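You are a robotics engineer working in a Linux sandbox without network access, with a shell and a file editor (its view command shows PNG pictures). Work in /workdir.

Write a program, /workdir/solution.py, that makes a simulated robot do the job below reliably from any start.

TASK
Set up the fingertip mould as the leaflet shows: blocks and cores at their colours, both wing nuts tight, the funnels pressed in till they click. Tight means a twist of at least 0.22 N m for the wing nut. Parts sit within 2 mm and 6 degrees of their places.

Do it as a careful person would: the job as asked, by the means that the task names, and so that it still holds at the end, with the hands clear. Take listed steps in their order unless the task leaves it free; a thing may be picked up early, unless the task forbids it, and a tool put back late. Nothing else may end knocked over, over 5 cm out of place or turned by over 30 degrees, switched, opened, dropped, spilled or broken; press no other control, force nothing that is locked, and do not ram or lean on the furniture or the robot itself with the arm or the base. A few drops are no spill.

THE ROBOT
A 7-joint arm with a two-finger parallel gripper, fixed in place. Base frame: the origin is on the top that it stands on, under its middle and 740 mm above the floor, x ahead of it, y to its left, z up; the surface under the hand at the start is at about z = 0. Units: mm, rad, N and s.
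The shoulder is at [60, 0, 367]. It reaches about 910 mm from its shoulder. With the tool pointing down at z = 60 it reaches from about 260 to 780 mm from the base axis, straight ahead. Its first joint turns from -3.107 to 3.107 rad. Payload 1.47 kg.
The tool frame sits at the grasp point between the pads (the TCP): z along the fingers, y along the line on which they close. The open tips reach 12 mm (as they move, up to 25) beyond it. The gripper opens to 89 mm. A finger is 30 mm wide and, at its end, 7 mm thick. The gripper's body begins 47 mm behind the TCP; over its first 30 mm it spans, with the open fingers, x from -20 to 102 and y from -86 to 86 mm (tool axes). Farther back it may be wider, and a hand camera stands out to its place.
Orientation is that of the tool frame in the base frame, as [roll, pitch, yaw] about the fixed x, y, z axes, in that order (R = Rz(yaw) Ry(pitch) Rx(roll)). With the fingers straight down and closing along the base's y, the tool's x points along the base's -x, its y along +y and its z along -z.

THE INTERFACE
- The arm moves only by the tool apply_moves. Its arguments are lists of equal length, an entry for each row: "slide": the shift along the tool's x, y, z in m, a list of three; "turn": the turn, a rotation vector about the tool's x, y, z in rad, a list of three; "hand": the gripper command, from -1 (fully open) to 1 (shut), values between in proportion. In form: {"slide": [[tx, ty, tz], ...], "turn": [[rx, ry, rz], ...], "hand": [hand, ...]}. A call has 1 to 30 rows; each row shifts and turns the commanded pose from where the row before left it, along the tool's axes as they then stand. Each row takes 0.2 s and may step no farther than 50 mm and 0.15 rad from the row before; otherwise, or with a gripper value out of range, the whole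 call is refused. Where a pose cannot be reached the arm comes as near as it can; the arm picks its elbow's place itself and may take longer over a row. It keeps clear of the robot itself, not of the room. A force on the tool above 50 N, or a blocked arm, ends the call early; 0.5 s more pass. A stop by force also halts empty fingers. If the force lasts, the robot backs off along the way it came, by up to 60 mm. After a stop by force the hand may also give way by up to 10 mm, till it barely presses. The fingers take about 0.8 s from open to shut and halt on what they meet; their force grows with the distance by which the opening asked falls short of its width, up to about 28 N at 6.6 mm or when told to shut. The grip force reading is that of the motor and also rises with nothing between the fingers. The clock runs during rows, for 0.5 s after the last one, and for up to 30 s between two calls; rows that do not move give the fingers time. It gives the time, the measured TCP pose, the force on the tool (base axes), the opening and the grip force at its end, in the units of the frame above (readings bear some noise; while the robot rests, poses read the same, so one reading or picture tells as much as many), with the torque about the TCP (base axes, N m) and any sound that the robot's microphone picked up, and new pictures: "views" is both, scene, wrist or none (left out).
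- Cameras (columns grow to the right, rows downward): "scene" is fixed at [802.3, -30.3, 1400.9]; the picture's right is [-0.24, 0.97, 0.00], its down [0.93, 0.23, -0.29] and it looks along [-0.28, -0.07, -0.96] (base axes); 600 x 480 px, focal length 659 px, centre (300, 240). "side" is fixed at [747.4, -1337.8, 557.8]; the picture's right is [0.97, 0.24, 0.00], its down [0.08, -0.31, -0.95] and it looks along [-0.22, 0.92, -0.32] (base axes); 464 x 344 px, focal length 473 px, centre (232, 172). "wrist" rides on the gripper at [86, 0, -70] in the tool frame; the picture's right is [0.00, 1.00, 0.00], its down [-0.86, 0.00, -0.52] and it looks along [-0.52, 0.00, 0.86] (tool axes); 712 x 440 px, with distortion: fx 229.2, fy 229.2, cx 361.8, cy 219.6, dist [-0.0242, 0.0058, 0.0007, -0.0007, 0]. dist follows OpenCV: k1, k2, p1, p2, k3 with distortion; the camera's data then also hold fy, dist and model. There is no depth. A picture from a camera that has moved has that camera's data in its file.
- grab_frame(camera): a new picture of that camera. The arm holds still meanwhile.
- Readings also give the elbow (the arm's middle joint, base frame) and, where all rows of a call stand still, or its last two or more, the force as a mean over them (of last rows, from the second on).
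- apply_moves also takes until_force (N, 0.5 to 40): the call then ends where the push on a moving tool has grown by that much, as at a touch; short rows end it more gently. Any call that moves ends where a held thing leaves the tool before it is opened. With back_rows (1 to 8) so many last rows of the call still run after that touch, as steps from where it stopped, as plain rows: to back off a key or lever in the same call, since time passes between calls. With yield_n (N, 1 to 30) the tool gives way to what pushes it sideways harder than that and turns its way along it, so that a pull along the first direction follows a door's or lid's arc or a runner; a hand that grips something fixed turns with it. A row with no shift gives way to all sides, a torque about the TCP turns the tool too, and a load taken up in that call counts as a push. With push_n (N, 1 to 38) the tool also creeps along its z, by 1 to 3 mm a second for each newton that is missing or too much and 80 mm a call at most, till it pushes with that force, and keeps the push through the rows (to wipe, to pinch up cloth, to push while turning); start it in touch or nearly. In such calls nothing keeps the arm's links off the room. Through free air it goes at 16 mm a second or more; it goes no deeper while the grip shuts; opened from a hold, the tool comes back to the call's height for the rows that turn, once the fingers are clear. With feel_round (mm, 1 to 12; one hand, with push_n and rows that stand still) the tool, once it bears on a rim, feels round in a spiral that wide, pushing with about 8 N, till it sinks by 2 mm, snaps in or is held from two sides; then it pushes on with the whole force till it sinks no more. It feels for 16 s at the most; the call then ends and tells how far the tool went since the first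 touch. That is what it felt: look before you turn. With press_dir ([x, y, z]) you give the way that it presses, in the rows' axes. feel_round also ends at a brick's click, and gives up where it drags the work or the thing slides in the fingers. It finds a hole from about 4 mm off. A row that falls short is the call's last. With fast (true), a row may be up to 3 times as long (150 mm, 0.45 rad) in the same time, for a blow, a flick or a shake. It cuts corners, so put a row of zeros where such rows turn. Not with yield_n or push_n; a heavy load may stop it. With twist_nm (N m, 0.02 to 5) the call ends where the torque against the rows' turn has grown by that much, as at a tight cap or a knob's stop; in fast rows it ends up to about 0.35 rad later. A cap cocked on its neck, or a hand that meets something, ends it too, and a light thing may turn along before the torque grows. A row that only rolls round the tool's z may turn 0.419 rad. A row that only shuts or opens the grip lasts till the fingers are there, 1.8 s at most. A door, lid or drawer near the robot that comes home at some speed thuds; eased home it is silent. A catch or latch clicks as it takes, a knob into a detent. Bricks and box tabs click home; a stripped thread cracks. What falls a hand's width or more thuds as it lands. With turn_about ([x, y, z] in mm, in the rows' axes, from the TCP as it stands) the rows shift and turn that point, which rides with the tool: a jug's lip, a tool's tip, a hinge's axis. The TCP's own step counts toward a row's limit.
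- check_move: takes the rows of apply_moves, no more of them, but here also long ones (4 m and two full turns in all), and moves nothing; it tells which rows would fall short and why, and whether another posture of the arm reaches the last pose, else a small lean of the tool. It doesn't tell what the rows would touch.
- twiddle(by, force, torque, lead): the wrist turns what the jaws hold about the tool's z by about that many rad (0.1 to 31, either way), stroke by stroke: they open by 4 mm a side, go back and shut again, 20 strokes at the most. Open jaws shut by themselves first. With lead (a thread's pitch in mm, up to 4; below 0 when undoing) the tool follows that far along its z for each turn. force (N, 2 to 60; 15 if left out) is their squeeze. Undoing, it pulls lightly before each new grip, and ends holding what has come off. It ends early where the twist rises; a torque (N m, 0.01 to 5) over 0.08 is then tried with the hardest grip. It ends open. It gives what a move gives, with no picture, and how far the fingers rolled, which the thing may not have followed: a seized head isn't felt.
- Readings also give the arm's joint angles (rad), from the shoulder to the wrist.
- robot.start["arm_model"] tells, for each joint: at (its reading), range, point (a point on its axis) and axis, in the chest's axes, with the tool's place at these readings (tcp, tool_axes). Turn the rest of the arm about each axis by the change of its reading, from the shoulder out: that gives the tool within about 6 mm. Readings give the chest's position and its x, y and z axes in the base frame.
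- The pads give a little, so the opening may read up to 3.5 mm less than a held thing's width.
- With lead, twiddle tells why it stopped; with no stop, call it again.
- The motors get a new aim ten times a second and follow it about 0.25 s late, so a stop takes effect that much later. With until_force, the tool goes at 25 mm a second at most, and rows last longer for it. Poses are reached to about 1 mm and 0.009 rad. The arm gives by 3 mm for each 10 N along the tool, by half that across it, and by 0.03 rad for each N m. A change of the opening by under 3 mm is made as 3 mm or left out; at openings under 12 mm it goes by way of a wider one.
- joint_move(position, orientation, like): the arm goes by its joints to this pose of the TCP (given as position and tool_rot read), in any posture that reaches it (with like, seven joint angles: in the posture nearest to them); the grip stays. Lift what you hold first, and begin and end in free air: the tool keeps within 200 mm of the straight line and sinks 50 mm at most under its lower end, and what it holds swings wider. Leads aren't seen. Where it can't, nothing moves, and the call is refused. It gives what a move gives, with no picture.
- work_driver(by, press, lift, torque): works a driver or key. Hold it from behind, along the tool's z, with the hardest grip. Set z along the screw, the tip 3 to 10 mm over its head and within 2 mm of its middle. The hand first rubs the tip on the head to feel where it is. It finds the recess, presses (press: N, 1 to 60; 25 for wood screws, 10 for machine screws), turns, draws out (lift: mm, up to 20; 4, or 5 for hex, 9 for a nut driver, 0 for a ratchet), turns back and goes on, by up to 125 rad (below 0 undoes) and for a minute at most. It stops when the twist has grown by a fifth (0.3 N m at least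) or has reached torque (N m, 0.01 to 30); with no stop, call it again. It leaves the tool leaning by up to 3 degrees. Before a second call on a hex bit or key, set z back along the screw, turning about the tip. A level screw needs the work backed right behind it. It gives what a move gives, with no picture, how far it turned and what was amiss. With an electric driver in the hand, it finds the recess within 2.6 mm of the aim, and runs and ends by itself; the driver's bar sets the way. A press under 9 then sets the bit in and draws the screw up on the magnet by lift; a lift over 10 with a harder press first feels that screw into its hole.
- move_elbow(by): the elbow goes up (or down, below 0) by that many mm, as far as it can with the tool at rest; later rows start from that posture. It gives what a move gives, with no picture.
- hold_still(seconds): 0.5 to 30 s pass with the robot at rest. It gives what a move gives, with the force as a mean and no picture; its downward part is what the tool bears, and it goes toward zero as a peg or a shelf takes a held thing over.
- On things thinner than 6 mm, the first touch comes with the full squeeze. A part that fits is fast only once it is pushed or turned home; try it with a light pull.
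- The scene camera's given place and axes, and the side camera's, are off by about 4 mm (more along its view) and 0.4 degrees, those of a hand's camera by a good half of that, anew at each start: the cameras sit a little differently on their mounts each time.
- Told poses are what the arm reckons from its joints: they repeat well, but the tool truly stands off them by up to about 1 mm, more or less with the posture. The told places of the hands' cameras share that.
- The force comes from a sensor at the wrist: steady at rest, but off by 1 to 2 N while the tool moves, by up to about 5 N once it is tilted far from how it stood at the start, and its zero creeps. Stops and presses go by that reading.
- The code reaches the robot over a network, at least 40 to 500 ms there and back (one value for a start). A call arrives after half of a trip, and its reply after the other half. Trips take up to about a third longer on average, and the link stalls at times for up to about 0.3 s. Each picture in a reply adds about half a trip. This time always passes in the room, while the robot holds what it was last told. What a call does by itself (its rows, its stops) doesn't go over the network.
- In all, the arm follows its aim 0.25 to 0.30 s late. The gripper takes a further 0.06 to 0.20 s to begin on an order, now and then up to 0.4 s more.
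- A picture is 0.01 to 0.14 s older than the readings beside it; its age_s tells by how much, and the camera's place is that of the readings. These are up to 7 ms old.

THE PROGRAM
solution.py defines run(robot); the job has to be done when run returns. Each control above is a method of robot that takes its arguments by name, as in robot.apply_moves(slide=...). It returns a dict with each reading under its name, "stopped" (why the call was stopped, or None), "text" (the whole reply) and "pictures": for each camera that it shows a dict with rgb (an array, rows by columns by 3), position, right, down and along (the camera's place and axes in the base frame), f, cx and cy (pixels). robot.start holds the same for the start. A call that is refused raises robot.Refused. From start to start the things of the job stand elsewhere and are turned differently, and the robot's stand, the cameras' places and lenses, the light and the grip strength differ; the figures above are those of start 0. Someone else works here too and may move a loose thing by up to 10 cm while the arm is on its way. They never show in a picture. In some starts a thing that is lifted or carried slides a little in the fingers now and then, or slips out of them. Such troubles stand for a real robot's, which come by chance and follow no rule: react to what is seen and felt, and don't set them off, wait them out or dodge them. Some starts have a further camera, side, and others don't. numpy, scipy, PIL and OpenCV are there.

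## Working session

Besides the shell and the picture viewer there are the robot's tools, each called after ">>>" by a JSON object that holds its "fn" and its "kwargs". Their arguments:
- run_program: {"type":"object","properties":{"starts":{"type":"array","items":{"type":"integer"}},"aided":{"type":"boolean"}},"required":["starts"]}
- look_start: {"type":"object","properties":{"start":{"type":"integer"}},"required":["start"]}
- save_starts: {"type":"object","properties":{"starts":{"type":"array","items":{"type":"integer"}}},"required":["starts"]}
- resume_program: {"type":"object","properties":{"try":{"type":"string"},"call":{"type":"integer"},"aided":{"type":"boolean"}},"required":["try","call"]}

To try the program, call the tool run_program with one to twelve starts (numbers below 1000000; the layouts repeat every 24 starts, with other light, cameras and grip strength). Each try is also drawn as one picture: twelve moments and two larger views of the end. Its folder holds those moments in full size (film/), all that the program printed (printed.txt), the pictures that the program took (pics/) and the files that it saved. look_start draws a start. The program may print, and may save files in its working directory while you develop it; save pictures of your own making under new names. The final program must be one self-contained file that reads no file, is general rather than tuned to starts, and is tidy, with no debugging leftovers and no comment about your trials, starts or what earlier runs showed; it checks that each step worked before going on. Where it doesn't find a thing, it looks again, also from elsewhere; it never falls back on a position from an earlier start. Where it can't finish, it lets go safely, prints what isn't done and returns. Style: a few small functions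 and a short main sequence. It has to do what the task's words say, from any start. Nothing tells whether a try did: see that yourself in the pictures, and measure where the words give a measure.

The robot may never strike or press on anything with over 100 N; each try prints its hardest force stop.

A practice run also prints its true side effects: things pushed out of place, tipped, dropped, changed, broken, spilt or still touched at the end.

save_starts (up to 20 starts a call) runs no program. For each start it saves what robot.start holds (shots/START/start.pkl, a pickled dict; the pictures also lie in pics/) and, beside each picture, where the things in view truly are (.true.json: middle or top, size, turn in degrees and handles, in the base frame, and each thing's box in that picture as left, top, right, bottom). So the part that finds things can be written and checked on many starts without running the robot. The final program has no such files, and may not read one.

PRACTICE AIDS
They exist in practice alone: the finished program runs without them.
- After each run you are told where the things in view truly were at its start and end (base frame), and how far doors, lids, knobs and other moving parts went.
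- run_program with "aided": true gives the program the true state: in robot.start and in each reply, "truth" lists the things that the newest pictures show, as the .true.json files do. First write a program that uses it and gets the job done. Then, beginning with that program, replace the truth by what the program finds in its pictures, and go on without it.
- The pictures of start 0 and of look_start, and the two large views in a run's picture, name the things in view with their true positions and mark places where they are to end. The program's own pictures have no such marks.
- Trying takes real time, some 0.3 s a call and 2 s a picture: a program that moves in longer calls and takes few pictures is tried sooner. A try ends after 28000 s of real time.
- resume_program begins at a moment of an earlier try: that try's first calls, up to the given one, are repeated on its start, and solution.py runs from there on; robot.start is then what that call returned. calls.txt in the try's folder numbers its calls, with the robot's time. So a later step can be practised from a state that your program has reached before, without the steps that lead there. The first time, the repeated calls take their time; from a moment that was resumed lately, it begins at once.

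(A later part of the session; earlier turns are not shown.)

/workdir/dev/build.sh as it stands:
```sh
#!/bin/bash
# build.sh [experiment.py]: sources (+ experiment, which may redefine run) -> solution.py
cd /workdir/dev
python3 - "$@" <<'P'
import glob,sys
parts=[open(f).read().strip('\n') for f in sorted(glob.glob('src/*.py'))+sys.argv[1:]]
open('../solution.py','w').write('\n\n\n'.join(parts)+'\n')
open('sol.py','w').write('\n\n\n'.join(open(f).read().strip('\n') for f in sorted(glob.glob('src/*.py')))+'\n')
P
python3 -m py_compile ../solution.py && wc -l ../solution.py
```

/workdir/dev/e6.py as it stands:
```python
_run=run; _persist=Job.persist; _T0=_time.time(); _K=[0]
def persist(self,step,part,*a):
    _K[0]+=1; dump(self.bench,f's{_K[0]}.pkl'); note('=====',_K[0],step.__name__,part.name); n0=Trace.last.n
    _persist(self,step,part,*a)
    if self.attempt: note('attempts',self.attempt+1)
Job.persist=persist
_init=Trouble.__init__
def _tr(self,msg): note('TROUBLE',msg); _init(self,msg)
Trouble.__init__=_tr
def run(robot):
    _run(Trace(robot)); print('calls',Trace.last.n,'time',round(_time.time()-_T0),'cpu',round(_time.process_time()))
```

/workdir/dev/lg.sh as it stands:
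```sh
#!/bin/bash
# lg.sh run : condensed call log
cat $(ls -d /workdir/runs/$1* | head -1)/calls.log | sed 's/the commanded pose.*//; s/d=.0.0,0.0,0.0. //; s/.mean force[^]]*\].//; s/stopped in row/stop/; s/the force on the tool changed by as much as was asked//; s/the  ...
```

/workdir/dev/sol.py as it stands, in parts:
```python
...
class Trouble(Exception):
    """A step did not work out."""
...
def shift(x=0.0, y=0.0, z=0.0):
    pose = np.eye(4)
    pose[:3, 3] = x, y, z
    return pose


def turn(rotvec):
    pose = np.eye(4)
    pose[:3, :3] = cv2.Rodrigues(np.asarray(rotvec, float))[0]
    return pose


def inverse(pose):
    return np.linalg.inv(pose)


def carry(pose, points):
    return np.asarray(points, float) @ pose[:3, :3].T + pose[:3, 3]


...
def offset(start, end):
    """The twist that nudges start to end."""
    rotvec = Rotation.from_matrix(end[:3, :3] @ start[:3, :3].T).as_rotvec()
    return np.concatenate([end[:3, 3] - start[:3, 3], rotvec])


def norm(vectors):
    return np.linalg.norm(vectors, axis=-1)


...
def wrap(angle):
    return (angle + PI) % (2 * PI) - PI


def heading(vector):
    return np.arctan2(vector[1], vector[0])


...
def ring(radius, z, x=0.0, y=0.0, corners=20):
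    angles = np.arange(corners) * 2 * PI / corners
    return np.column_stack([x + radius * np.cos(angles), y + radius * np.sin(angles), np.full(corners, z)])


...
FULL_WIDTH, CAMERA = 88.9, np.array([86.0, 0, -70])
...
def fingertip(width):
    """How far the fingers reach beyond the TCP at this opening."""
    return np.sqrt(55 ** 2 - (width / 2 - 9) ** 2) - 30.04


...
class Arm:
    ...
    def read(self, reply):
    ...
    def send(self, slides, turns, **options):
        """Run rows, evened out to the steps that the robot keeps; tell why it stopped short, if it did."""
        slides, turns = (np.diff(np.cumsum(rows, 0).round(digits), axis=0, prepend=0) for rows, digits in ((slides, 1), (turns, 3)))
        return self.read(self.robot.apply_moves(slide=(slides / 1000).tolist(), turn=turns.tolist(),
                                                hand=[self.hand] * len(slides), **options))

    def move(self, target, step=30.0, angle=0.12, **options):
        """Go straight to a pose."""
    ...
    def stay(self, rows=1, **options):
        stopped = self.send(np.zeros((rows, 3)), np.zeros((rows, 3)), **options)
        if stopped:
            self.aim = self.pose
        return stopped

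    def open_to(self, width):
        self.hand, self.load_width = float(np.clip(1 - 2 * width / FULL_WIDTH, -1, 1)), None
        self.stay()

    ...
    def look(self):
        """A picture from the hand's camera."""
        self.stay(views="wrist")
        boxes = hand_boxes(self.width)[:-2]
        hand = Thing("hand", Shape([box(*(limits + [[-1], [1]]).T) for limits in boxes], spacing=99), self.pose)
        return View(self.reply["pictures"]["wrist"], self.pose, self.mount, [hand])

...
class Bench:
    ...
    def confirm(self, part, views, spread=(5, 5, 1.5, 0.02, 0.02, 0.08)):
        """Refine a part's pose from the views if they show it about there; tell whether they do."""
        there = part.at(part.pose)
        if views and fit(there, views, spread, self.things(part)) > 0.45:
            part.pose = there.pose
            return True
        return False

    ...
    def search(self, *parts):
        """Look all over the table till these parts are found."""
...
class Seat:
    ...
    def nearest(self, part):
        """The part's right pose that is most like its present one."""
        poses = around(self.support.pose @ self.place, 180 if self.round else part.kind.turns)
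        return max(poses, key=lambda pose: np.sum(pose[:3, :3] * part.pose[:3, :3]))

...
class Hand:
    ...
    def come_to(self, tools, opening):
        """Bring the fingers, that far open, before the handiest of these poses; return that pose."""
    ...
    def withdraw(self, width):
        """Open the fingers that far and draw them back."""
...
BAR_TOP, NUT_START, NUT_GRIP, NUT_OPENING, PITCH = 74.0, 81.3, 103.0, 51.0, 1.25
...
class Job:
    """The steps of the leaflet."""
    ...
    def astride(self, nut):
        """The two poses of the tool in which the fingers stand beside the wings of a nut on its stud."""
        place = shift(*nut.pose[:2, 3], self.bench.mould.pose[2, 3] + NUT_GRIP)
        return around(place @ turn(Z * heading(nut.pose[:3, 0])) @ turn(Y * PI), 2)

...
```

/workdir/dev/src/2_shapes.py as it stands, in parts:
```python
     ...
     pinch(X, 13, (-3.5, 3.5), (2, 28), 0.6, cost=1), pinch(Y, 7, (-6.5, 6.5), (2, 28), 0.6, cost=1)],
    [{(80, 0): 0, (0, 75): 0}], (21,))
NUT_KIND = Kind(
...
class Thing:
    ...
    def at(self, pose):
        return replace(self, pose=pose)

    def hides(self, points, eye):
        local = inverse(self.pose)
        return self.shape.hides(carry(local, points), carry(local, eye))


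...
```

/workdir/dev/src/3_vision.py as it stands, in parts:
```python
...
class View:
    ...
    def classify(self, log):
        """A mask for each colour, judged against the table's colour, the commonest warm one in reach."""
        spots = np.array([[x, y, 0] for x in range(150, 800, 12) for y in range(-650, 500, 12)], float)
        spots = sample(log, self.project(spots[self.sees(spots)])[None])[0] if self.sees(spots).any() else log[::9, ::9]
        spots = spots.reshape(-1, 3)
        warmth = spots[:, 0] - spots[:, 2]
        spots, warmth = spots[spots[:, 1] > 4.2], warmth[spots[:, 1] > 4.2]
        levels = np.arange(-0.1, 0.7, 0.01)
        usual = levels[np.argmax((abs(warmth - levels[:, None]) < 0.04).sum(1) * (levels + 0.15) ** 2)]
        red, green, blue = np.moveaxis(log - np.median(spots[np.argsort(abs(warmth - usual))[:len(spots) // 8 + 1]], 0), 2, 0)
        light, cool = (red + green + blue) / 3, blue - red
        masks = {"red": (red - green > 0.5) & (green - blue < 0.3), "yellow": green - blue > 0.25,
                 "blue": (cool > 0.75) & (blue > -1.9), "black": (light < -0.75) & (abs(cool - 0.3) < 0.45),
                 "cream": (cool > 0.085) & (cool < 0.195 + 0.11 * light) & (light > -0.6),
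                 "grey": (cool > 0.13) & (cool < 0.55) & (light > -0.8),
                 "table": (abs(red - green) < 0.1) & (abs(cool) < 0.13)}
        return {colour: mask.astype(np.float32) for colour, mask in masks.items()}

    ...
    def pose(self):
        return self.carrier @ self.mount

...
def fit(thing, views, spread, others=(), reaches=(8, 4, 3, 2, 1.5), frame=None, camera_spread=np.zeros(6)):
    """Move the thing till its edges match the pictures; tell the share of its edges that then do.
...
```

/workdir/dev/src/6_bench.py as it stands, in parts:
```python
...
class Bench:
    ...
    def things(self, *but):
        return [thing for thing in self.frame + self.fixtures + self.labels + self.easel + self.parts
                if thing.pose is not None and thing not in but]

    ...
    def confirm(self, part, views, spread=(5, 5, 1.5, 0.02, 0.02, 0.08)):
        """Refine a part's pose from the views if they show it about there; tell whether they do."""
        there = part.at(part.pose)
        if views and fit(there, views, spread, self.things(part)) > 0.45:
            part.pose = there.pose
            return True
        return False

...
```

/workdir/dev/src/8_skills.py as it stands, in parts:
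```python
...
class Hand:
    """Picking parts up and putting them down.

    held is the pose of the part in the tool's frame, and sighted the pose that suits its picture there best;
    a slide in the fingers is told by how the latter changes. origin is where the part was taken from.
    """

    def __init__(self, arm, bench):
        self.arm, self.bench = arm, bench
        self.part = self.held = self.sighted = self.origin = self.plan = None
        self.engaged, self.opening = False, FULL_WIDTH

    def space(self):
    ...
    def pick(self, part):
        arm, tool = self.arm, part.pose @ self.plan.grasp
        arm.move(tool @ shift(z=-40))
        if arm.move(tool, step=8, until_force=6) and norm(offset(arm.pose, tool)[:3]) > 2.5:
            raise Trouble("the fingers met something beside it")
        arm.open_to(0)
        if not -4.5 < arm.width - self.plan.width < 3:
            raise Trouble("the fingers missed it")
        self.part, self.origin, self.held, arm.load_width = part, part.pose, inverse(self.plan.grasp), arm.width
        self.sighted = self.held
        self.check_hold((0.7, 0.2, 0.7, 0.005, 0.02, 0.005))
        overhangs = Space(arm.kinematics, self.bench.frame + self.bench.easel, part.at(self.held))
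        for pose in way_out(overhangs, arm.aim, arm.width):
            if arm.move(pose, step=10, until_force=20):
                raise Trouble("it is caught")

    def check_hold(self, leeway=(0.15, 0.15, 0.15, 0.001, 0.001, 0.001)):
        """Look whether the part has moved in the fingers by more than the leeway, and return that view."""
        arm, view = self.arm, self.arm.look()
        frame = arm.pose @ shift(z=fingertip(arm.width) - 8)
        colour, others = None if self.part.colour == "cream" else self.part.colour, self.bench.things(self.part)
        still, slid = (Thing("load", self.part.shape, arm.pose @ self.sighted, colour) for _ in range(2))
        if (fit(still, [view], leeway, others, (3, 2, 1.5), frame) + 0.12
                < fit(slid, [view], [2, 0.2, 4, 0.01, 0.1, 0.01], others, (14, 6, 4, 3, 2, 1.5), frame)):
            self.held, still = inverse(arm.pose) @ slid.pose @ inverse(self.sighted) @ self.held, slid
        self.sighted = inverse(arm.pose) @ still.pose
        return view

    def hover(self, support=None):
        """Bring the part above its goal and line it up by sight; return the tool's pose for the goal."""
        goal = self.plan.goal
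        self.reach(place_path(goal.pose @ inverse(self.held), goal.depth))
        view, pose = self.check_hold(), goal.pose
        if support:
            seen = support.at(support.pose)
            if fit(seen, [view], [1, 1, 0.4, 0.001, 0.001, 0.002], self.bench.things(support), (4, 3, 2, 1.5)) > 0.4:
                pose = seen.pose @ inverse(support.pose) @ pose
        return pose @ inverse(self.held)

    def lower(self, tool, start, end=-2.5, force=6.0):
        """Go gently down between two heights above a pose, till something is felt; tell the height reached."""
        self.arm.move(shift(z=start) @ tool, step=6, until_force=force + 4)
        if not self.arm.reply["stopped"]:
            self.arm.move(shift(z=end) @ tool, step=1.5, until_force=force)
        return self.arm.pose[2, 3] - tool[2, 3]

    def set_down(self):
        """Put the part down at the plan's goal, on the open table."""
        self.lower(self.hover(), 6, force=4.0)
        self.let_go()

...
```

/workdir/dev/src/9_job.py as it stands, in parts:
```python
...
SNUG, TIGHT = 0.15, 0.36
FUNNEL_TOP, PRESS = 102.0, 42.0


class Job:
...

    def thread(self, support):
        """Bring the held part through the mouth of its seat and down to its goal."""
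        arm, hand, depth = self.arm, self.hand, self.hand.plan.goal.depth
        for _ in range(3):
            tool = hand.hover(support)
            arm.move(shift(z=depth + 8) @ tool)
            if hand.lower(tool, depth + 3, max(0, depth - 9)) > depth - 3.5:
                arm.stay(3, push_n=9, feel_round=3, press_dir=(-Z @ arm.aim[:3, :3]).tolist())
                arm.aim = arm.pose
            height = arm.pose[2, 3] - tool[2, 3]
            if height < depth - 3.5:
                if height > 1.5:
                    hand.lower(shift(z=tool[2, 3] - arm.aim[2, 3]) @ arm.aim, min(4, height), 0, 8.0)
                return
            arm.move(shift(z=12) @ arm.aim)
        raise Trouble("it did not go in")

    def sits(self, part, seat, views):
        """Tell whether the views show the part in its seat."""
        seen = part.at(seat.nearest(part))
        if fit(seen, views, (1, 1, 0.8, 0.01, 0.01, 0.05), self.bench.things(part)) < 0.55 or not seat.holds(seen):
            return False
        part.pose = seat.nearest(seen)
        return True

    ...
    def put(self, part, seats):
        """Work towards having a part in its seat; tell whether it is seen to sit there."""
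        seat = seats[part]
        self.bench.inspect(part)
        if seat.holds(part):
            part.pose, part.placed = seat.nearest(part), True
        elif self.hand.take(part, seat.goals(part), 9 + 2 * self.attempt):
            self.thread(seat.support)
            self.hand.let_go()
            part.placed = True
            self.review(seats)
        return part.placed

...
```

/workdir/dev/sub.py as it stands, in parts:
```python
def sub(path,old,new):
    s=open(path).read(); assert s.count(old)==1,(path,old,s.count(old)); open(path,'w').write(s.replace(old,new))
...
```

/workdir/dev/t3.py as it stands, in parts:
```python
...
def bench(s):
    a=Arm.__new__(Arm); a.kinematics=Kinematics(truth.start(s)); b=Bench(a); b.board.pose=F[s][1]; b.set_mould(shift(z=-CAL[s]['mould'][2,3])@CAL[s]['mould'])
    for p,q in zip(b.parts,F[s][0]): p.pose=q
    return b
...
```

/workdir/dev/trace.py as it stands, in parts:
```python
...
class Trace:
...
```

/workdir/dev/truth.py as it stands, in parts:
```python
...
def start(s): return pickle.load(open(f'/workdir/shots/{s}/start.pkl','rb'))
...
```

```bash
cd /workdir/dev; cat sub.py; cat > /tmp/ed.py <<'E'
import sys; sys.path.insert(0,'/workdir/dev')
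from sub import *
sub('src/3_vision.py','(cool < 0.195 + 0.11 * light)','(cool < 0.21 + 0.11 * light)')
sub('src/2_shapes.py','''    def hides(self, points, eye):
        local''','''    def expected_at(self, pose):
        """A copy to look for at a known place; there a cream thing shows better by its edges alone."""
        return replace(self, pose=pose, colour=None if self.colour == "cream" else self.colour)

    def hides(self, points, eye):
        local''')
sub('src/2_shapes.py','(0, 75): 0}], (21,))','(0, 75): 0}], (24,))')
sub('src/6_bench.py','''        there = part.at(part.pose)
        if views and''','''        there = part.expected_at(part.pose)
        if views and''')
sub('src/9_job.py','seen = part.at(seat.nearest(part))','seen = part.expected_at(seat.nearest(part))')
old=open('src/8_skills.py').read(); a=old.index('    def check_hold'); b=old.index('    def hover')
open('src/8_skills.py','w').write(old[:a]+'''    def check_hold(self, leeway=(0.15, 0.15, 0.15, 0.001, 0.001, 0.001)):
        """Look whether the part has moved in the fingers by more than the leeway, and return that view.

        One picture cannot tell a move along the line of sight from none, so a move has to suit it much better.
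        """
        arm, view, others = self.arm, self.arm.look(), self.bench.things(self.part)
        pads = arm.pose @ shift(z=fingertip(arm.width) - 8)
        downhill = pads @ turn(Y * np.arctan2(-pads[2, 0], -pads[2, 2]))

        def suit(handicap, slide, spread, reaches):
            load = self.part.expected_at(shift(*slide * downhill[:3, 2]) @ arm.pose @ self.sighted)
            return fit(load, [view], spread, others, reaches, downhill), handicap, inverse(arm.pose) @ load.pose

        guesses = [suit(0, 0, leeway, (3, 2, 1.5))]
        if guesses[0][0] < 0.6:
            guesses += [suit(0.2, slide, (0.2, 0.15, 2, 0.001, 0.01, 0.001), (4, 3, 2, 1.5)) for slide in range(3, 20, 4)]
            guesses += [suit(0.26, 0, (2, 0.2, 4, 0.01, 0.1, 0.01), (14, 6, 4, 3, 2, 1.5))]
        _, moved, sighted = max(guesses, key=lambda guess: guess[0] - guess[1])
        if moved:
            self.held = sighted @ inverse(self.sighted) @ self.held
        self.sighted, self.sure = sighted, any(merit > 0.33 for merit, _, _ in guesses)
        return view

'''+old[b:])
sub('src/8_skills.py','self.engaged, self.opening = False, FULL_WIDTH','self.engaged, self.sure, self.opening = False, False, FULL_WIDTH')
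sub('src/8_skills.py','''        self.part, self.origin, self.held, arm.load_width = part, part.pose, inverse(self.plan.grasp), arm.width
        self.sighted = self.held
''','''        self.part, self.origin, arm.load_width = part, part.pose, arm.width
        self.held = self.sighted = shift(*carry(inverse(arm.pose), tool[:3, 3]) * [1, 0, 1]) @ inverse(self.plan.grasp)
''')
sub('src/8_skills.py','''        self.lower(self.hover(), 6, force=4.0)
''','''        tool = self.hover()
        self.lower(tool, 6 if self.sure else 22, force=4.0)
''')
sub('src/8_skills.py','''    a slide in the fingers is told by how the latter changes. origin is where the part was taken from.''','''    a slide in the fingers is told by how the latter changes, and sure whether any pose suits the picture.
    origin is where the part was taken from.''')
old=open('src/9_job.py').read(); a=old.index('    def thread'); b=old.index('    def sits')
open('src/9_job.py','w').write(old[:a]+'''    def feel_in(self, tool, depth):
        """Find the mouth of a round part's seat by feeling round on its rim."""
        arm = self.arm
        if self.hand.lower(tool, depth + 3, max(0, depth - 9)) > depth - 3.5:
            arm.stay(3, push_n=9, feel_round=3, press_dir=(-Z @ arm.aim[:3, :3]).tolist())
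            arm.aim = arm.pose

    def tap_in(self, tool, depth):
        """Find the mouth of a seat by light touches, so that nothing loose is rubbed out of its place."""
        for tap in TAPS:
            if not depth - 3.5 < self.hand.lower(shift(*tap) @ tool, depth + 3, max(0, depth - 9), 5.0) < depth + 2.5:
                break

    def thread(self, seat):
        """Bring the held part through the mouth of its seat and down to its goal."""
        arm, hand, depth = self.arm, self.hand, self.hand.plan.goal.depth
        for _ in range(3 if seat.round else 2):
            tool = hand.hover(seat.support)
            if not hand.sure:
                raise Trouble("it has shifted in the fingers")
            arm.move(shift(z=depth + 8) @ tool, step=8, until_force=10)
            (self.feel_in if seat.round else self.tap_in)(tool, depth)
            height = arm.pose[2, 3] - tool[2, 3]
            if height < depth - 3.5:
                if height > 1.5:
                    hand.lower(shift(z=tool[2, 3] - arm.aim[2, 3]) @ arm.aim, min(4, height), 0, 8.0)
                return
            arm.move(shift(z=12) @ arm.aim)
        raise Trouble("it did not go in")

'''+old[b:])
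sub('src/9_job.py','self.thread(seat.support)','self.thread(seat)')
sub('src/9_job.py','FUNNEL_TOP, PRESS = 102.0, 42.0\n','''FUNNEL_TOP, PRESS = 102.0, 42.0
TAPS = [np.zeros(3), *ring(1.1, 0, corners=8)[[0, 4, 2, 6, 1, 5, 3, 7]], *ring(2.1, 0, corners=12)[np.arange(12) * 5 % 12]]
''')
E
python3 /tmp/ed.py; ./build.sh trace.py e6.py; cat t2.py
```

```text
def sub(path,old,new):
    s=open(path).read(); assert s.count(old)==1,(path,old,s.count(old)); open(path,'w').write(s.replace(old,new))
def between(path,a,b):
    s=open(path).read(); i=s.index(a); return s[i:s.index(b,i)]
1807 ../solution.py
from off import *
import time, sol
from multiprocessing import Pool
cv2.setNumThreads(1)
def one(s):
    b,V=survey(s); T=truth.things(s); o,u,vv,yaw=truth.mould(s); d=b.mould.pose[:3,3]-[*o,0]; t0=time.time()
    b.read_labels(V); b.find_leaflet(V); M={}
    ap=sol.appraise
    def spy(p,*a):
        r=ap(p,*a); M[r[2].tobytes()]=r[1]; return r
    sol.appraise=spy; b.take_stock(V,b.parts); sol.appraise=ap
    out=f'{s}:'+''.join(l.colour[0] for l in b.labels)
    for p in b.parts:
        if p.pose is None: out+=f' [{p.name} NONE]'; continue
        m=M.get(p.pose.tobytes(),0)
        C=np.array([t['centre'] for t in T if p.name.split()[-1] in t['name']])+d
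        e=norm(C-p.middle).min()
        if e>3.5 or 0<m<1.2: out+=f' {p.name.split()[-1][:2]}{e:.0f}/{np.degrees(np.arccos(p.pose[2,2])):.0f}/{m:.1f}'+('!!' if e>3.5 else '')
    print(out,round(time.time()-t0),flush=True)
    return s,([p.pose for p in b.parts],b.board.pose)
if __name__=='__main__':
    S=[int(a) for a in sys.argv[1:]] or range(24)
    R=dict(Pool(2).map(one,S,1))
    if len(R)==24: pickle.dump(R,open('found.pkl','wb'))
```

```bash
cd /workdir/dev; cp found.pkl found_old.pkl; timeout 570 python3 t2.py 2>&1 | sort -n | cut -c1-150
```

```text
                                                            ~~~~~~^^^^^^^^^^^^^^^^^^^
                          ~~~~~~~~~~~~~~~~~~~~~~~~~~~~~~~~~~~~~~~~~~~~~~~~~~^^^
                       ~~~~~~~^^^^^
                    ~~~~^^^^^^^^^^^^^^^
           ~~~~^^^^^
           ~~~~~~~~~~~^^^^^^^^^
           ~~~~~~~~~~~~~~~~~~~~~~~~~~~~~~~~~~~~~~~~~~~~~~~~~~~~~~~^^
        ~~~~~~^^^
    R=dict(Pool(2).map(one,S,1))
    V=[]; last=None; R=replies(run)
    b,V=survey(s); T=truth.things(s); o,u,vv,yaw=truth.mould(s); d=b.mould.pose[:3,3]-[*o,0]; t0=time.time()
    c=pickle.load(open('/workdir/dev/cals.pkl','rb'))[s]; V=wviews(c['run'],c['fix']); b=Bench(None); b.set_mould(c['mould']); return b,V
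    def rdir(run): return sorted(glob.glob(f'/workdir/runs/{run}*'),key=len)[0]
    f=open(rdir(run)+'/replies.pkl','rb'); out=[]
    raise self._value
    result = (True, func(*args, **kwds))
    return list(map(*args))
    return self._map_async(func, iterable, mapstar, chunksize).get()
  File "/workdir/dev/off.py", line 22, in wviews
  File "/workdir/dev/off.py", line 40, in survey
  File "/workdir/dev/off.py", line 7, in rdir
  File "/workdir/dev/off.py", line 9, in replies
  File "/workdir/dev/t2.py", line 23, in <module>
  File "/workdir/dev/t2.py", line 6, in one
"""
"""
IndexError: list index out of range
IndexError: list index out of range
The above exception was the direct cause of the following exception:
Traceback (most recent call last):
Traceback (most recent call last):
multiprocessing.pool.RemoteTraceback: 
```

```bash
cd /workdir; ls runs | tr '\n' ' '; df -h . | tail -1; du -sh runs; python3 -c "
import pickle
print([c['run'] for c in pickle.load(open('dev/cals.pkl','rb')).values()][:5])"
```

```text
002_start1 004_start5 005_start5 006_start9 007_start9 008_start4 009_start0 009_start1 009_start10 009_start11 009_start2 009_start3 009_start4 009_start5 009_start6 009_start7 009_start8 009_start9 010_start12 010_start13 010_start14 010_start15 010_start16 010_start17 010_start18 010_start19 010_start20 010_start21 010_start22 010_start23 011_start12 012_start12 013_start12 014_start12 015_start12 016_start12 017_start12 018_start9 019_start8 019_start9 020_start9 021_start8 021_start9 022_start8 023_start8 024_start8 025_start9 026_start9 027_start9 028_start9 029_start9 030_start8 031_start0 031_start16 031_start20 031_start8 032_start0 032_start1 032_start12 032_start16 032_start2 032_start20 032_start4 032_start9 033_start1 033_start2 033_start20 033_start9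 034_start20 035_start20 036_start20 037_start20 038_start9 039_start9 040_start9 041_start10 041_start11 041_start13 041_start14 041_start3 041_start5 041_start6 041_start7 042_start20 043_start20 /dev/vda        252G  8.9G   73G  11% /
6.9G	runs
['/workdir/runs/009_start0', '/workdir/runs/009_start1', '/workdir/runs/009_start2', '/workdir/runs/009_start3', '/workdir/runs/009_start4']
```

```bash
cd /workdir/dev; sed -i "s#glob.glob(f'/workdir/runs/{run}\*')#glob.glob('/workdir/runs/'+run.split('/')[-1]+'*')#" off.py; timeout 575 python3 t2.py 2>&1 | sort -n | cut -c1-150 | tail -26
```

```text
0:ryb 65
1:ryb nu1/90/1.2 72
2:ryb 53
3:ryb 67
4:ryb 57
5:ryb 56
6:ryb 54
7:ryb 63
8:ryb 53
9:ryb 57
10:ryb 53
11:ryb 49
12:ryb 64
13:ryb 69
14:ryb 57
15:ryb nu1/90/1.1 73
16:ryb 60
17:ryb 57
```

```bash
cd /workdir/dev; ./build.sh trace.py e6.py
```

```text
1807 ../solution.py
```

>>> {"fn": "run_program", "kwargs": {"starts": [39,41,42,43,45,46,47,28], "aided": true}}

```text
start 39: the program ran to its end; ended at 1304 s after 625 calls; force stops 0; side effects: none; picture: runs/044_start39/film.png
truly, at the start (base frame, mm): cavity block middle [81.0, -192.0, 18.0], turned -95.0 degrees; finger core middle [306.0, -122.0, 21.0], turned 16.0 degrees; cavity block middle [171.0, -10.0, 18.0], turned 152.0 degrees; finger core middle [374.0, -12.0, 21.0], turned 68.0 degrees; cavity block middle [176.0, -182.0, 18.0], turned -105.0 degrees; finger core middle [256.0, -66.0, 21.0], turned 176.0 degrees; core plate middle [375.0, -170.0, 16.0], turned -90.0 degrees; keeper bar middle [375.0, -570.0, 17.0], turned -90.0 degrees; wing nut middle [79.0, -496.0, 9.0], turned 17.0 degrees; wing nut middle [158.0, -551.0, 11.0], turned -95.0 degrees; pouring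 funnel middle [309.0, -492.0, 15.0], turned 36.0 degrees; pouring funnel middle [101.0, -618.0, 11.0], turned -165.0 degrees; pouring funnel middle [183.0, -639.0, 11.0], turned -142.0 degrees; leaflet middle [524.0, -366.0, 133.0], turned -92.0 degrees
truly, at the end (base frame, mm): cavity block middle [260.0, -310.0, 26.0], turned -90.0 degrees; finger core middle [253.0, -310.0, 43.0], turned -89.0 degrees; cavity block middle [260.0, -370.0, 26.0], turned 90.0 degrees; finger core middle [252.0, -370.0, 43.0], turned -90.0 degrees; cavity block middle [260.0, -430.0, 26.0], turned 90.0 degrees; finger core middle [253.0, -430.0, 43.0], turned 90.0 degrees; core plate middle [260.0, -370.0, 48.0], turned -90.0 degrees; keeper bar middle [254.0, -370.0, 69.0], turned -90.0 degrees; wing nut middle [253.0, -262.0, 85.0], turned 118.0 degrees; wing nut middle [253.0, -478.0, 85.0], turned -157.0 degrees; pouring funnel middle [274.0, -430.0, 74.0], turned -127.0 degrees; pouring funnel middle [274.0, -310.0, 74.0], turned -119.0 degrees; pouring funnel middle [274.0, -370.0, 74.0], turned -128.0 degrees; leaflet middle [524.0, -366.0, 133.0], turned -92.0 degrees
The mould is set up.
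calls 625 time 1118 cpu 113

start 41: the program ran to its end; ended at 1260 s after 697 calls; force stops 0; side effects: none; picture: runs/044_start41/film.png
truly, at the start (base frame, mm): cavity block middle [276.0, 39.0, 18.0], turned 164.0 degrees; finger core middle [343.0, 15.0, 21.0], turned 173.0 degrees; cavity block middle [212.0, -9.0, 18.0], turned -56.0 degrees; finger core middle [399.0, 312.0, 21.0], turned 91.0 degrees; cavity block middle [391.0, -89.0, 18.0], turned -170.0 degrees; finger core middle [329.0, 138.0, 25.0], turned -45.0 degrees; core plate middle [461.0, 143.0, 16.0], turned -43.0 degrees; keeper bar middle [739.0, -138.0, 17.0], turned -45.0 degrees; wing nut middle [570.0, -318.0, 9.0], turned 113.0 degrees; wing nut middle [577.0, -485.0, 9.0], turned -12.0 degrees; pouring funnel middle [682.0, -254.0, 19.0], turned -120.0 degrees; pouring funnel middle [697.0, -316.0, 11.0], turned -121.0 degrees; pouring funnel middle [634.0, -359.0, 11.0], turned 51.0 degrees; leaflet middle [696.0, 118.0, 133.0], turned -46.0 degrees
truly, at the end (base frame, mm): cavity block middle [474.0, -36.0, 26.0], turned -45.0 degrees; finger core middle [469.0, -40.0, 43.0], turned 135.0 degrees; cavity block middle [516.0, -78.0, 26.0], turned -45.0 degrees; finger core middle [511.0, -83.0, 43.0], turned -47.0 degrees; cavity block middle [559.0, -120.0, 26.0], turned 135.0 degrees; finger core middle [554.0, -125.0, 43.0], turned 133.0 degrees; core plate middle [516.0, -78.0, 48.0], turned -45.0 degrees; keeper bar middle [512.0, -83.0, 69.0], turned -45.0 degrees; wing nut middle [588.0, -159.0, 85.0], turned 120.0 degrees; wing nut middle [435.0, -6.0, 85.0], turned 110.0 degrees; pouring funnel middle [526.0, -68.0, 74.0], turned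 58.0 degrees; pouring funnel middle [568.0, -111.0, 74.0], turned -66.0 degrees; pouring funnel middle [484.0, -25.0, 74.0], turned -111.0 degrees; leaflet middle [696.0, 118.0, 133.0], turned -46.0 degrees
yellow block: there is no free way for the arm
blue block: the part slipped out of the fingers
funnel: the part slipped out of the fingers
The mould is set up.
calls 697 time 1186 cpu 107

start 42: the program ran to its end; ended at 1138 s after 628 calls; force stops 0; side effects: none; picture: runs/044_start42/film.png
truly, at the start (base frame, mm): cavity block middle [720.0, -184.0, 18.0], turned -145.0 degrees; finger core middle [591.0, -241.0, 21.0], turned -30.0 degrees; cavity block middle [764.0, -271.0, 18.0], turned -118.0 degrees; finger core middle [651.0, -438.0, 21.0], turned -154.0 degrees; cavity block middle [664.0, -32.0, 18.0], turned 51.0 degrees; finger core middle [668.0, -335.0, 21.0], turned 177.0 degrees; core plate middle [534.0, -286.0, 16.0], turned 135.0 degrees; keeper bar middle [251.0, -3.0, 17.0], turned 135.0 degrees; wing nut middle [513.0, 101.0, 9.0], turned 171.0 degrees; wing nut middle [400.0, 285.0, 9.0], turned -106.0 degrees; pouring funnel middle [421.0, 125.0, 11.0], turned 140.0 degrees; pouring funnel middle [289.0, 164.0, 11.0], turned 45.0 degrees; pouring funnel middle [247.0, 261.0, 11.0], turned 22.0 degrees
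truly, at the end (base frame, mm): cavity block middle [516.0, -105.0, 26.0], turned -45.0 degrees; finger core middle [520.0, -101.0, 43.0], turned 135.0 degrees; cavity block middle [474.0, -64.0, 26.0], turned 135.0 degrees; finger core middle [479.0, -58.0, 43.0], turned -45.0 degrees; cavity block middle [432.0, -21.0, 26.0], turned -45.0 degrees; finger core middle [437.0, -16.0, 43.0], turned 135.0 degrees; core plate middle [474.0, -63.0, 48.0], turned 135.0 degrees; keeper bar middle [478.0, -58.0, 69.0], turned 135.0 degrees; wing nut middle [555.0, -135.0, 85.0], turned 51.0 degrees; wing nut middle [402.0, 18.0, 85.0], turned -88.0 degrees; pouring funnel middle [506.0, -116.0, 74.0], turned 111.0 degrees; pouring funnel middle [422.0, -31.0, 74.0], turned -20.0 degrees; pouring funnel middle [464.0, -73.0, 74.0], turned 57.0 degrees; leaflet middle [314.0, -290.0, 133.0], turned 135.0 degrees
yellow core: the part slipped out of the fingers
funnel: the part slipped out of the fingers
The mould is set up.
calls 628 time 1005 cpu 88

start 43: the program ran to its end; ended at 1173 s after 625 calls; force stops 0; side effects: none; picture: runs/044_start43/film.png
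truly, at the start (base frame, mm): cavity block middle [307.0, 52.0, 18.0], turned -152.0 degrees; finger core middle [380.0, 106.0, 21.0], turned -125.0 degrees; cavity block middle [200.0, 58.0, 18.0], turned 102.0 degrees; finger core middle [278.0, 233.0, 21.0], turned -144.0 degrees; cavity block middle [324.0, -104.0, 18.0], turned -95.0 degrees; finger core middle [339.0, 173.0, 21.0], turned 35.0 degrees; core plate middle [421.0, 180.0, 16.0], turned -45.0 degrees; keeper bar middle [704.0, -103.0, 17.0], turned -45.0 degrees; wing nut middle [373.0, -160.0, 9.0], turned 84.0 degrees; wing nut middle [566.0, -329.0, 9.0], turned -73.0 degrees; pouring funnel middle [674.0, -134.0, 11.0], turned 27.0 degrees; pouring funnel middle [684.0, -262.0, 11.0], turned -110.0 degrees; pouring funnel middle [646.0, -358.0, 11.0], turned -127.0 degrees
truly, at the end (base frame, mm): cavity block middle [438.0, 0.0, 26.0], turned 135.0 degrees; finger core middle [433.0, -4.0, 43.0], turned 136.0 degrees; cavity block middle [481.0, -43.0, 26.0], turned 135.0 degrees; finger core middle [476.0, -47.0, 43.0], turned 135.0 degrees; cavity block middle [523.0, -85.0, 26.0], turned -45.0 degrees; finger core middle [518.0, -89.0, 43.0], turned -45.0 degrees; core plate middle [481.0, -42.0, 48.0], turned -45.0 degrees; keeper bar middle [476.0, -48.0, 69.0], turned -45.0 degrees; wing nut middle [400.0, 29.0, 85.0], turned -162.0 degrees; wing nut middle [552.0, -124.0, 85.0], turned 123.0 degrees; pouring funnel middle [448.0, 10.0, 74.0], turned -164.0 degrees; pouring funnel middle [533.0, -74.0, 74.0], turned -12.0 degrees; pouring funnel middle [491.0, -32.0, 74.0], turned -68.0 degrees; leaflet middle [640.0, 171.0, 133.0], turned -42.0 degrees
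The mould is set up.
calls 625 time 1070 cpu 88

start 45: the program ran to its end; ended at 1378 s after 715 calls; force stops 0; side effects: none; picture: runs/044_start45/film.png
truly, at the start (base frame, mm): cavity block middle [749.0, -7.0, 18.0], turned 146.0 degrees; finger core middle [632.0, -160.0, 21.0], turned -24.0 degrees; cavity block middle [806.0, -171.0, 18.0], turned 106.0 degrees; finger core middle [697.0, -383.0, 21.0], turned 119.0 degrees; cavity block middle [627.0, -10.0, 18.0], turned -154.0 degrees; finger core middle [661.0, -279.0, 25.0], turned 135.0 degrees; core plate middle [534.0, -286.0, 16.0], turned 135.0 degrees; keeper bar middle [251.0, -3.0, 17.0], turned 135.0 degrees; wing nut middle [439.0, 271.0, 9.0], turned 37.0 degrees; wing nut middle [353.0, 203.0, 9.0], turned 134.0 degrees; pouring funnel middle [364.0, 87.0, 11.0], turned -16.0 degrees; pouring funnel middle [217.0, 102.0, 11.0], turned -24.0 degrees; pouring funnel middle [290.0, 211.0, 11.0], turned 87.0 degrees; leaflet middle [322.0, -288.0, 133.0], turned 136.0 degrees
truly, at the end (base frame, mm): cavity block middle [517.0, -106.0, 26.0], turned -45.0 degrees; finger core middle [521.0, -102.0, 43.0], turned -45.0 degrees; cavity block middle [474.0, -64.0, 26.0], turned -45.0 degrees; finger core middle [479.0, -59.0, 43.0], turned -45.0 degrees; cavity block middle [432.0, -21.0, 26.0], turned 135.0 degrees; finger core middle [436.0, -17.0, 43.0], turned -46.0 degrees; core plate middle [474.0, -64.0, 48.0], turned 135.0 degrees; keeper bar middle [479.0, -59.0, 69.0], turned 135.0 degrees; wing nut middle [555.0, -135.0, 85.0], turned -11.0 degrees; wing nut middle [402.0, 18.0, 85.0], turned -87.0 degrees; pouring funnel middle [506.0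, -116.0, 74.0], turned 84.0 degrees; pouring funnel middle [464.0, -74.0, 74.0], turned 35.0 degrees; pouring funnel middle [421.0, -32.0, 74.0], turned 35.0 degrees; leaflet middle [322.0, -288.0, 133.0], turned 136.0 degrees
red core: the part slipped out of the fingers
wing nut: the part slipped out of the fingers
The mould is set up.
calls 715 time 1164 cpu 118

start 46: the program ran to its end; ended at 1182 s after 579 calls; force stops 0; side effects: none; picture: runs/044_start46/film.png
truly, at the start (base frame, mm): cavity block middle [438.0, 235.0, 18.0], turned -139.0 degrees; finger core middle [553.0, 90.0, 21.0], turned 110.0 degrees; cavity block middle [670.0, 303.0, 18.0], turned -147.0 degrees; finger core middle [762.0, 23.0, 21.0], turned 148.0 degrees; cavity block middle [375.0, 110.0, 18.0], turned 143.0 degrees; finger core middle [627.0, 109.0, 12.0], turned -83.0 degrees; core plate middle [640.0, 39.0, 16.0], turned -135.0 degrees; keeper bar middle [357.0, -244.0, 17.0], turned -135.0 degrees; wing nut middle [293.0, 11.0, 9.0], turned 34.0 degrees; wing nut middle [215.0, -340.0, 9.0], turned 99.0 degrees; pouring funnel middle [332.0, -151.0, 11.0], turned -4.0 degrees; pouring funnel middle [237.0, -230.0, 36.0], turned -135.0 degrees; pouring funnel middle [351.0, -323.0, 11.0], turned 103.0 degrees
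truly, at the end (base frame, mm): cavity block middle [459.0, 21.0, 26.0], turned 45.0 degrees; finger core middle [455.0, 27.0, 43.0], turned -136.0 degrees; cavity block middle [418.0, -21.0, 26.0], turned 45.0 degrees; finger core middle [412.0, -16.0, 43.0], turned -135.0 degrees; cavity block middle [375.0, -64.0, 26.0], turned -135.0 degrees; finger core middle [370.0, -58.0, 43.0], turned -134.0 degrees; core plate middle [417.0, -21.0, 48.0], turned -135.0 degrees; keeper bar middle [412.0, -17.0, 69.0], turned 45.0 degrees; wing nut middle [489.0, 60.0, 85.0], turned -39.0 degrees; wing nut middle [336.0, -93.0, 85.0], turned -147.0 degrees; pouring funnel middle [470.0, 11.0, 74.0], turned -95.0 degrees; pouring funnel middle [384.0, -73.0, 74.0], turned 162.0 degrees; pouring funnel middle [427.0, -31.0, 74.0], turned -96.0 degrees; leaflet middle [593.0, -218.0, 133.0], turned -136.0 degrees
The mould is set up.
calls 579 time 1037 cpu 90

start 47: the program ran to its end; ended at 1284 s after 711 calls; force stops 0; side effects: none; picture: runs/044_start47/film.png
truly, at the start (base frame, mm): cavity block middle [292.0, 37.0, 18.0], turned -79.0 degrees; finger core middle [382.0, 11.0, 21.0], turned -115.0 degrees; cavity block middle [246.0, 119.0, 18.0], turned 144.0 degrees; finger core middle [285.0, 182.0, 25.0], turned -45.0 degrees; cavity block middle [350.0, -123.0, 18.0], turned -79.0 degrees; finger core middle [361.0, 67.0, 21.0], turned 66.0 degrees; core plate middle [456.0, 145.0, 16.0], turned -45.0 degrees; keeper bar middle [739.0, -138.0, 17.0], turned -45.0 degrees; wing nut middle [491.0, -253.0, 9.0], turned 37.0 degrees; wing nut middle [667.0, -426.0, 9.0], turned -92.0 degrees; pouring funnel middle [724.0, -207.0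, 11.0], turned -6.0 degrees; pouring funnel middle [630.0, -295.0, 11.0], turned -168.0 degrees; pouring funnel middle [726.0, -288.0, 20.0], turned -169.0 degrees
truly, at the end (base frame, mm): cavity block middle [474.0, -35.0, 26.0], turned 135.0 degrees; finger core middle [468.0, -40.0, 43.0], turned 134.0 degrees; cavity block middle [516.0, -78.0, 26.0], turned 135.0 degrees; finger core middle [511.0, -82.0, 43.0], turned 135.0 degrees; cavity block middle [559.0, -120.0, 26.0], turned 135.0 degrees; finger core middle [553.0, -125.0, 43.0], turned -45.0 degrees; core plate middle [516.0, -78.0, 48.0], turned -45.0 degrees; keeper bar middle [512.0, -83.0, 69.0], turned -45.0 degrees; wing nut middle [435.0, -6.0, 85.0], turned 167.0 degrees; wing nut middle [588.0, -159.0, 85.0], turned 124.0 degrees; pouring funnel middle [483.0, -25.0, 74.0], turned -1.0 degrees; pouring funnel middle [526.0, -68.0, 74.0], turned -64.0 degrees; pouring funnel middle [568.0, -110.0, 74.0], turned -49.0 degrees; leaflet middle [732.0, 79.0, 133.0], turned -47.0 degrees
funnel: the part slipped out of the fingers
The mould is set up.
calls 711 time 1140 cpu 119

start 28: the program ran to its end; ended at 1205 s after 636 calls; force stops 0; side effects: none; picture: runs/044_start28/film.png
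truly, at the start (base frame, mm): cavity block middle [745.0, -227.0, 18.0], turned 16.0 degrees; finger core middle [565.0, -166.0, 21.0], turned 50.0 degrees; cavity block middle [806.0, -287.0, 18.0], turned 141.0 degrees; finger core middle [762.0, -365.0, 21.0], turned -34.0 degrees; cavity block middle [637.0, -207.0, 18.0], turned -130.0 degrees; finger core middle [601.0, -390.0, 21.0], turned 44.0 degrees; core plate middle [534.0, -428.0, 16.0], turned 135.0 degrees; keeper bar middle [251.0, -145.0, 17.0], turned 135.0 degrees; wing nut middle [427.0, -46.0, 9.0], turned -26.0 degrees; wing nut middle [376.0, 110.0, 9.0], turned -83.0 degrees; pouring funnel middle [357.0, -85.0, 11.0], turned -23.0 degrees; pouring funnel middle [143.0, -154.0, 11.0], turned -57.0 degrees; pouring funnel middle [310.0, 64.0, 11.0], turned -160.0 degrees; leaflet middle [267.0, -380.0, 133.0], turned 133.0 degrees; leaflet middle [77.0, -602.0, 133.0], turned -45.0 degrees
truly, at the end (base frame, mm): cavity block middle [516.0, -247.0, 26.0], turned -45.0 degrees; finger core middle [521.0, -243.0, 43.0], turned -45.0 degrees; cavity block middle [474.0, -205.0, 26.0], turned -45.0 degrees; finger core middle [479.0, -201.0, 43.0], turned 135.0 degrees; cavity block middle [432.0, -162.0, 26.0], turned -45.0 degrees; finger core middle [436.0, -158.0, 43.0], turned 136.0 degrees; core plate middle [474.0, -205.0, 48.0], turned 135.0 degrees; keeper bar middle [479.0, -200.0, 69.0], turned 135.0 degrees; wing nut middle [402.0, -124.0, 85.0], turned 87.0 degrees; wing nut middle [555.0, -276.0, 85.0], turned 51.0 degrees; pouring funnel middle [506.0, -258.0, 74.0], turned -132.0 degrees; pouring funnel middle [422.0, -173.0, 74.0], turned 5.0 degrees; pouring funnel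 middle [464.0, -215.0, 74.0], turned 51.0 degrees; leaflet middle [267.0, -380.0, 133.0], turned 133.0 degrees
The mould is set up.
calls 636 time 1049 cpu 99
```

```bash
cd /workdir/dev; for s in 41 42 45 47; do echo == $s; ./lg.sh 044_start$s | grep -B4 "TROUBLE" | cut -c1-150; done
```

```text
== 41
67 joint  -> [229.4,-0.3,193] [-0.6,-0.4,-0.8] [0.06,-0.08,-0.05] 50.1 
68 joint_move  REFUSED it found no way there; nothing moved [-0.9  -0.19  0.47  2.66 -2.87 -0.9   0.33] from [-0.48, -0.052, 0.035, 2.66, -2.815, -0.7
69 joint  -> [223.5,-5.8,208.1] [-0.5,-0.1,-0.8] [0.03,-0.07,-0.03] 50.1 
70 joint_move  REFUSED it found no way there; nothing moved [-0.9  -0.19  0.47  2.66 -2.87 -0.9   0.33] from [-0.661, -0.119, 0.23, 2.656, -2.85, -0.8
  # TROUBLE there is no free way for the arm
--
  # fit blue block 0.89 [-0.19 -0.48 -0.65] [-0.01 -0.13 -0.17]
120 until_force=20 n=5 d=[0,0,-45] h=1.0 -> [390.1,-88.9,84.9] [0.1,0.1,-0.7] [0,0,0] 50.1 
121 joint  -> [390.7,-89,130.3] [-0.1,-0.2,-0.2] [0.03,-0.02,0] 50.1 
122 joint  -> [421.4,-90,134.2] [-0.2,0.3,0.5] [-0.04,-0.06,0.01] 4.8 ['heard: thud', 'stopped: the held thing left the tool; 
  # TROUBLE the part slipped out of the fingers
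--
651 n=1 h=1.0 -> [713,-317.9,28.8] [0.5,0.2,0.5] [-0.04,0.06,0.02] 26.9 []
  # fit funnel 0.78 [ 0.17 -0.25 -0.1 ] [-0.1   0.08  0.29]
652 until_force=20 n=5 d=[-7,0,-44.4] h=1.0 -> [712.5,-317.7,73.8] [0.3,0.1,0] [-0.02,0.02,0.02] 26.9 
653 joint  -> [479.4,-266.3,53.6] [0,0.5,-0.7] [-0.05,-0.01,0.02] 0.0 ['stopped: the held thing left the tool; 
  # TROUBLE the part slipped out of the fingers
== 42
163 n=1 h=1.0 -> [651.5,-436.6,47.8] [0.1,-0.1,0.5] [0.05,-0.02,0] 29.7 []
  # fit yellow core 0.8 [ 0.13  0.04 -0.06] [-0.04 -1.07  0.01]
164 until_force=20 n=5 d=[5.9,0,-44.6] h=1.0 -> [651.4,-436.5,92.2] [-0.3,0,-0.6] [0.01,-0.05,0.01] 29.7 
165 joint  -> [661.7,-319.8,132.2] [2.8,2.7,1.9] [-0.23,0.27,-0.03] 0.0 ['stopped: the held thing left the tool; 
  # TROUBLE the part slipped out of the fingers
--
496 n=1 h=1.0 -> [405.3,106.1,37.7] [-0.3,0.4,0] [-0.01,-0.11,-0.03] 27.3 []
497 n=1 h=1.0 -> [405.3,106,37.7] [-0.2,0.5,0.2] [-0.01,-0.11,-0.03] 27.3 []
  # fit funnel 0.87 [ 0.93 -0.34 -0.21] [ 0.14  0.13 -0.44]
498 until_force=20 n=5 d=[15.4,11.5,-40.7] h=1.0 -> [404.7,105.2,82] [-0.5,0.5,-0.6] [-0.05,-0.09,-0.03] 0.0 ['stop 5: the held thing left the tool; 
  # TROUBLE the part slipped out of the fingers
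== 45
146 n=1 h=1.0 -> [632.3,-161,47.4] [-0.4,-0.2,-0.4] [0.02,-0.04,-0.01] 29.7 []
  # fit red core 0.65 [ 0.01 -0.05  0.22] [ 0.05 -0.59 -0.04]
147 until_force=20 n=5 d=[0,0,-45] h=1.0 -> [632.4,-161.3,92.4] [-0.4,-0.2,-0.4] [0.01,-0.05,-0.01] 29.7 
148 joint  -> [633.5,-162.4,170.8] [-0.5,-0.3,-0.8] [0.03,-0.06,-0.01] 0.0 ['heard: thud', 'stopped: the held thing left the tool; 
  # TROUBLE the part slipped out of the fingers
--
  # fit wing nut 0.85 [-0.66  0.14  0.14] [ 0.08  0.12 -0.09]
308 until_force=20 n=5 d=[0,0,-45] h=1.0 -> [346.3,343.7,72.1] [-0.8,-0.4,-0.3] [0.05,-0.09,-0.01] 39.1 
309 joint  -> [346.4,343.4,100.1] [-0.5,-0.7,-0.6] [0.09,-0.04,-0.03] 39.1 
310 joint  -> [552.4,34.3,121.4] [0.2,-6.2,0.5] [0.55,0.05,-0.04] 0.0 ['stopped: the held thing left the tool; 
  # TROUBLE the part slipped out of the fingers
== 47
654 n=1 h=1.0 -> [402.8,-210.7,31.3] [-0.8,-0.5,-0.4] [0.02,-0.23,0.13] 26.7 []
  # fit funnel 0.94 [ 0.49  0.07 -0.04] [-0.    1.15  0.01]
655 until_force=20 n=5 d=[-21.5,0,-39.5] h=1.0 -> [402.9,-209.8,75.8] [-1,-0.5,-0.8] [0.04,-0.18,0.11] 26.4 
656 joint  -> [402.8,-209.9,75.5] [-1,-0.4,-0.8] [0.03,-0.18,0.1] 0.0 ['stopped: the held thing left the tool; 
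  # TROUBLE the part slipped out of the fingers
```

```bash
cd /workdir/dev; cat > t15.py <<'E'
"per run: taps, feel_rounds, attempts, final torques, snaps"
import glob,re,sys
for d in sorted(sum([glob.glob(f'/workdir/runs/{r}_*') for r in sys.argv[1:]],[])):
    out=[]; cur=None; tq=[]
    for l in open(d+'/calls.log'):
        if '=====' in l:
            w=l.split(); cur=dict(step=w[3],name=w[-1][:2],taps=0,feel=0,att=1,tq=[],snap=''); out.append(cur)
        elif cur is None: continue
        elif 'until_force=5.0' in l: cur['taps']+=1
        elif 'feel_round' in l: cur['feel']+=1
        elif '# attempts' in l: cur['att']=int(l.split()[-1])
        elif 'twist_nm=0.36' in l:
            m=re.search(r'-> \S+ \S+ \[(.*?)\]',l); cur['tq'].append(float(m.group(1).split(',')[2]))
        if cur and re.search('heard: [^\']*(snap|click)',l): cur['snap']='%.0f'%float(re.search(r'-> \S+ \[(.*?)\]',l).group(1).split(',')[2])
    print(d.split('/')[-1],' '.join((c['name']+(f"t{c['taps']}" if c['taps']>1 else '')+'f'*c['feel']+(f"a{c['att']}" if c['att']>1 else '')) if c['step']=='put' else (str(c['tq']).replace(' ','') if c['tq'] else '')+('S'+c['snap'] if c['snap'] else '')+(f"a{c['att']}" if c['att']>1 else '') for c in out))
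E
python3 t15.py 044
```

```text
044_start28 bl bl bl pl co co co ba nu nua2   [0.01,-0.14,-0.22] [-0.14,-0.08] fu S23 fu S19 fua2 S30
044_start39 bla2 bl bl pl co co cot4 ba nu nu   [0.16,0.03,-0.24] [-0.12] fu S31 fu S15 fua2 S20
044_start41 bl bla2 bla2 pl co co cot3 ba nua2 nu   [0.11,-0.1,-0.25] [-0.19] fufa2 S31 fuf S20 fufa2 S20
044_start42 bl bl bl pl cot3 coa2 co bat3 nu nu   [0.08,-0.16,-0.13] [-0.12] fua2 S26 fu S23 fu S25
044_start43 bl bl bl pl cot3 co co bat3 nu nu   [0.09,-0.15,-0.19] [-0.08] fu S27 fufa2 S24 fuf S24
044_start45 bl bl blt3 pl cot3a2 co co ba nua5 nu   [0.02,-0.21,-0.14] [-0.23] fu S23 fua2 S21 fu S29
044_start46 bl bl bl pl co co co ba nu nu   [-0.03,-0.1,-0.19] [-0.22] fu S27 fu S19 fuf S16
044_start47 bl blt3 bl pl cot3 co co ba nu nu   [0.11,-0.12,-0.09] [-0.09] fua2 S16 fufa2 S28 fufa3 S26
```

```bash
cd /workdir/dev; ls ../runs/044_start46 | tr '\n' ' '; tail -2 ../runs/044_start46/calls.txt | cut -c1-120; cat > e9.py <<'E'
def run(robot):
    robot.start["pictures"]=robot.grab_frame(camera="wrist")["pictures"]
    job=Job(Trace(robot)); arm,b,hand=job.arm,job.bench,job.hand
    load(b,'/workdir/runs/044_start46/s20.pkl')
    for nut in b.nuts:
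        hand.come_to(job.astride(nut),NUT_OPENING)
        b.confirm(nut,[arm.look()],(0.02,0.02,0.02,0.001,0.001,0.2))
        arm.move(min(job.astride(nut),key=lambda t:norm(offset(arm.aim,t))),step=10,until_force=8)
        for sign in (1,-1):
            arm.open_to(NUT_OPENING); arm.open_to(0); h0=heading(arm.pose[:3,0]); row=[]
            for k in range(14):
                arm.send(np.zeros((1,3)),[Z*sign*0.012]); arm.aim=arm.aim@turn(Z*sign*0.012)
                row.append('%.3f:%.2f'%(wrap(h0-heading(arm.pose[:3,0])),arm.reply['wrist_torque'][2]))
            print(sign,*row)
        hand.withdraw(NUT_OPENING)
E
./build.sh trace.py e9.py
```

```text
calls.log calls.txt film film.png fits.pkl pics printed.txt replies.pkl s1.pkl s10.pkl s11.pkl s12.pkl s13.pkl s14.pkl s15.pkl s16.pkl s17.pkl s18.pkl s19.pkl s2.pkl s20.pkl s3.pkl s4.pkl s5.pkl s6.pkl s7.pkl s8.pkl s9.pkl solution.py 577 1178.9 s apply_moves
578 1181.7 s apply_moves
1811 ../solution.py
```

>>> {"fn": "resume_program", "kwargs": {"try": "044_start46", "call": 579, "aided": true}}

```text
refused: call: 1 to 578 in that try
```

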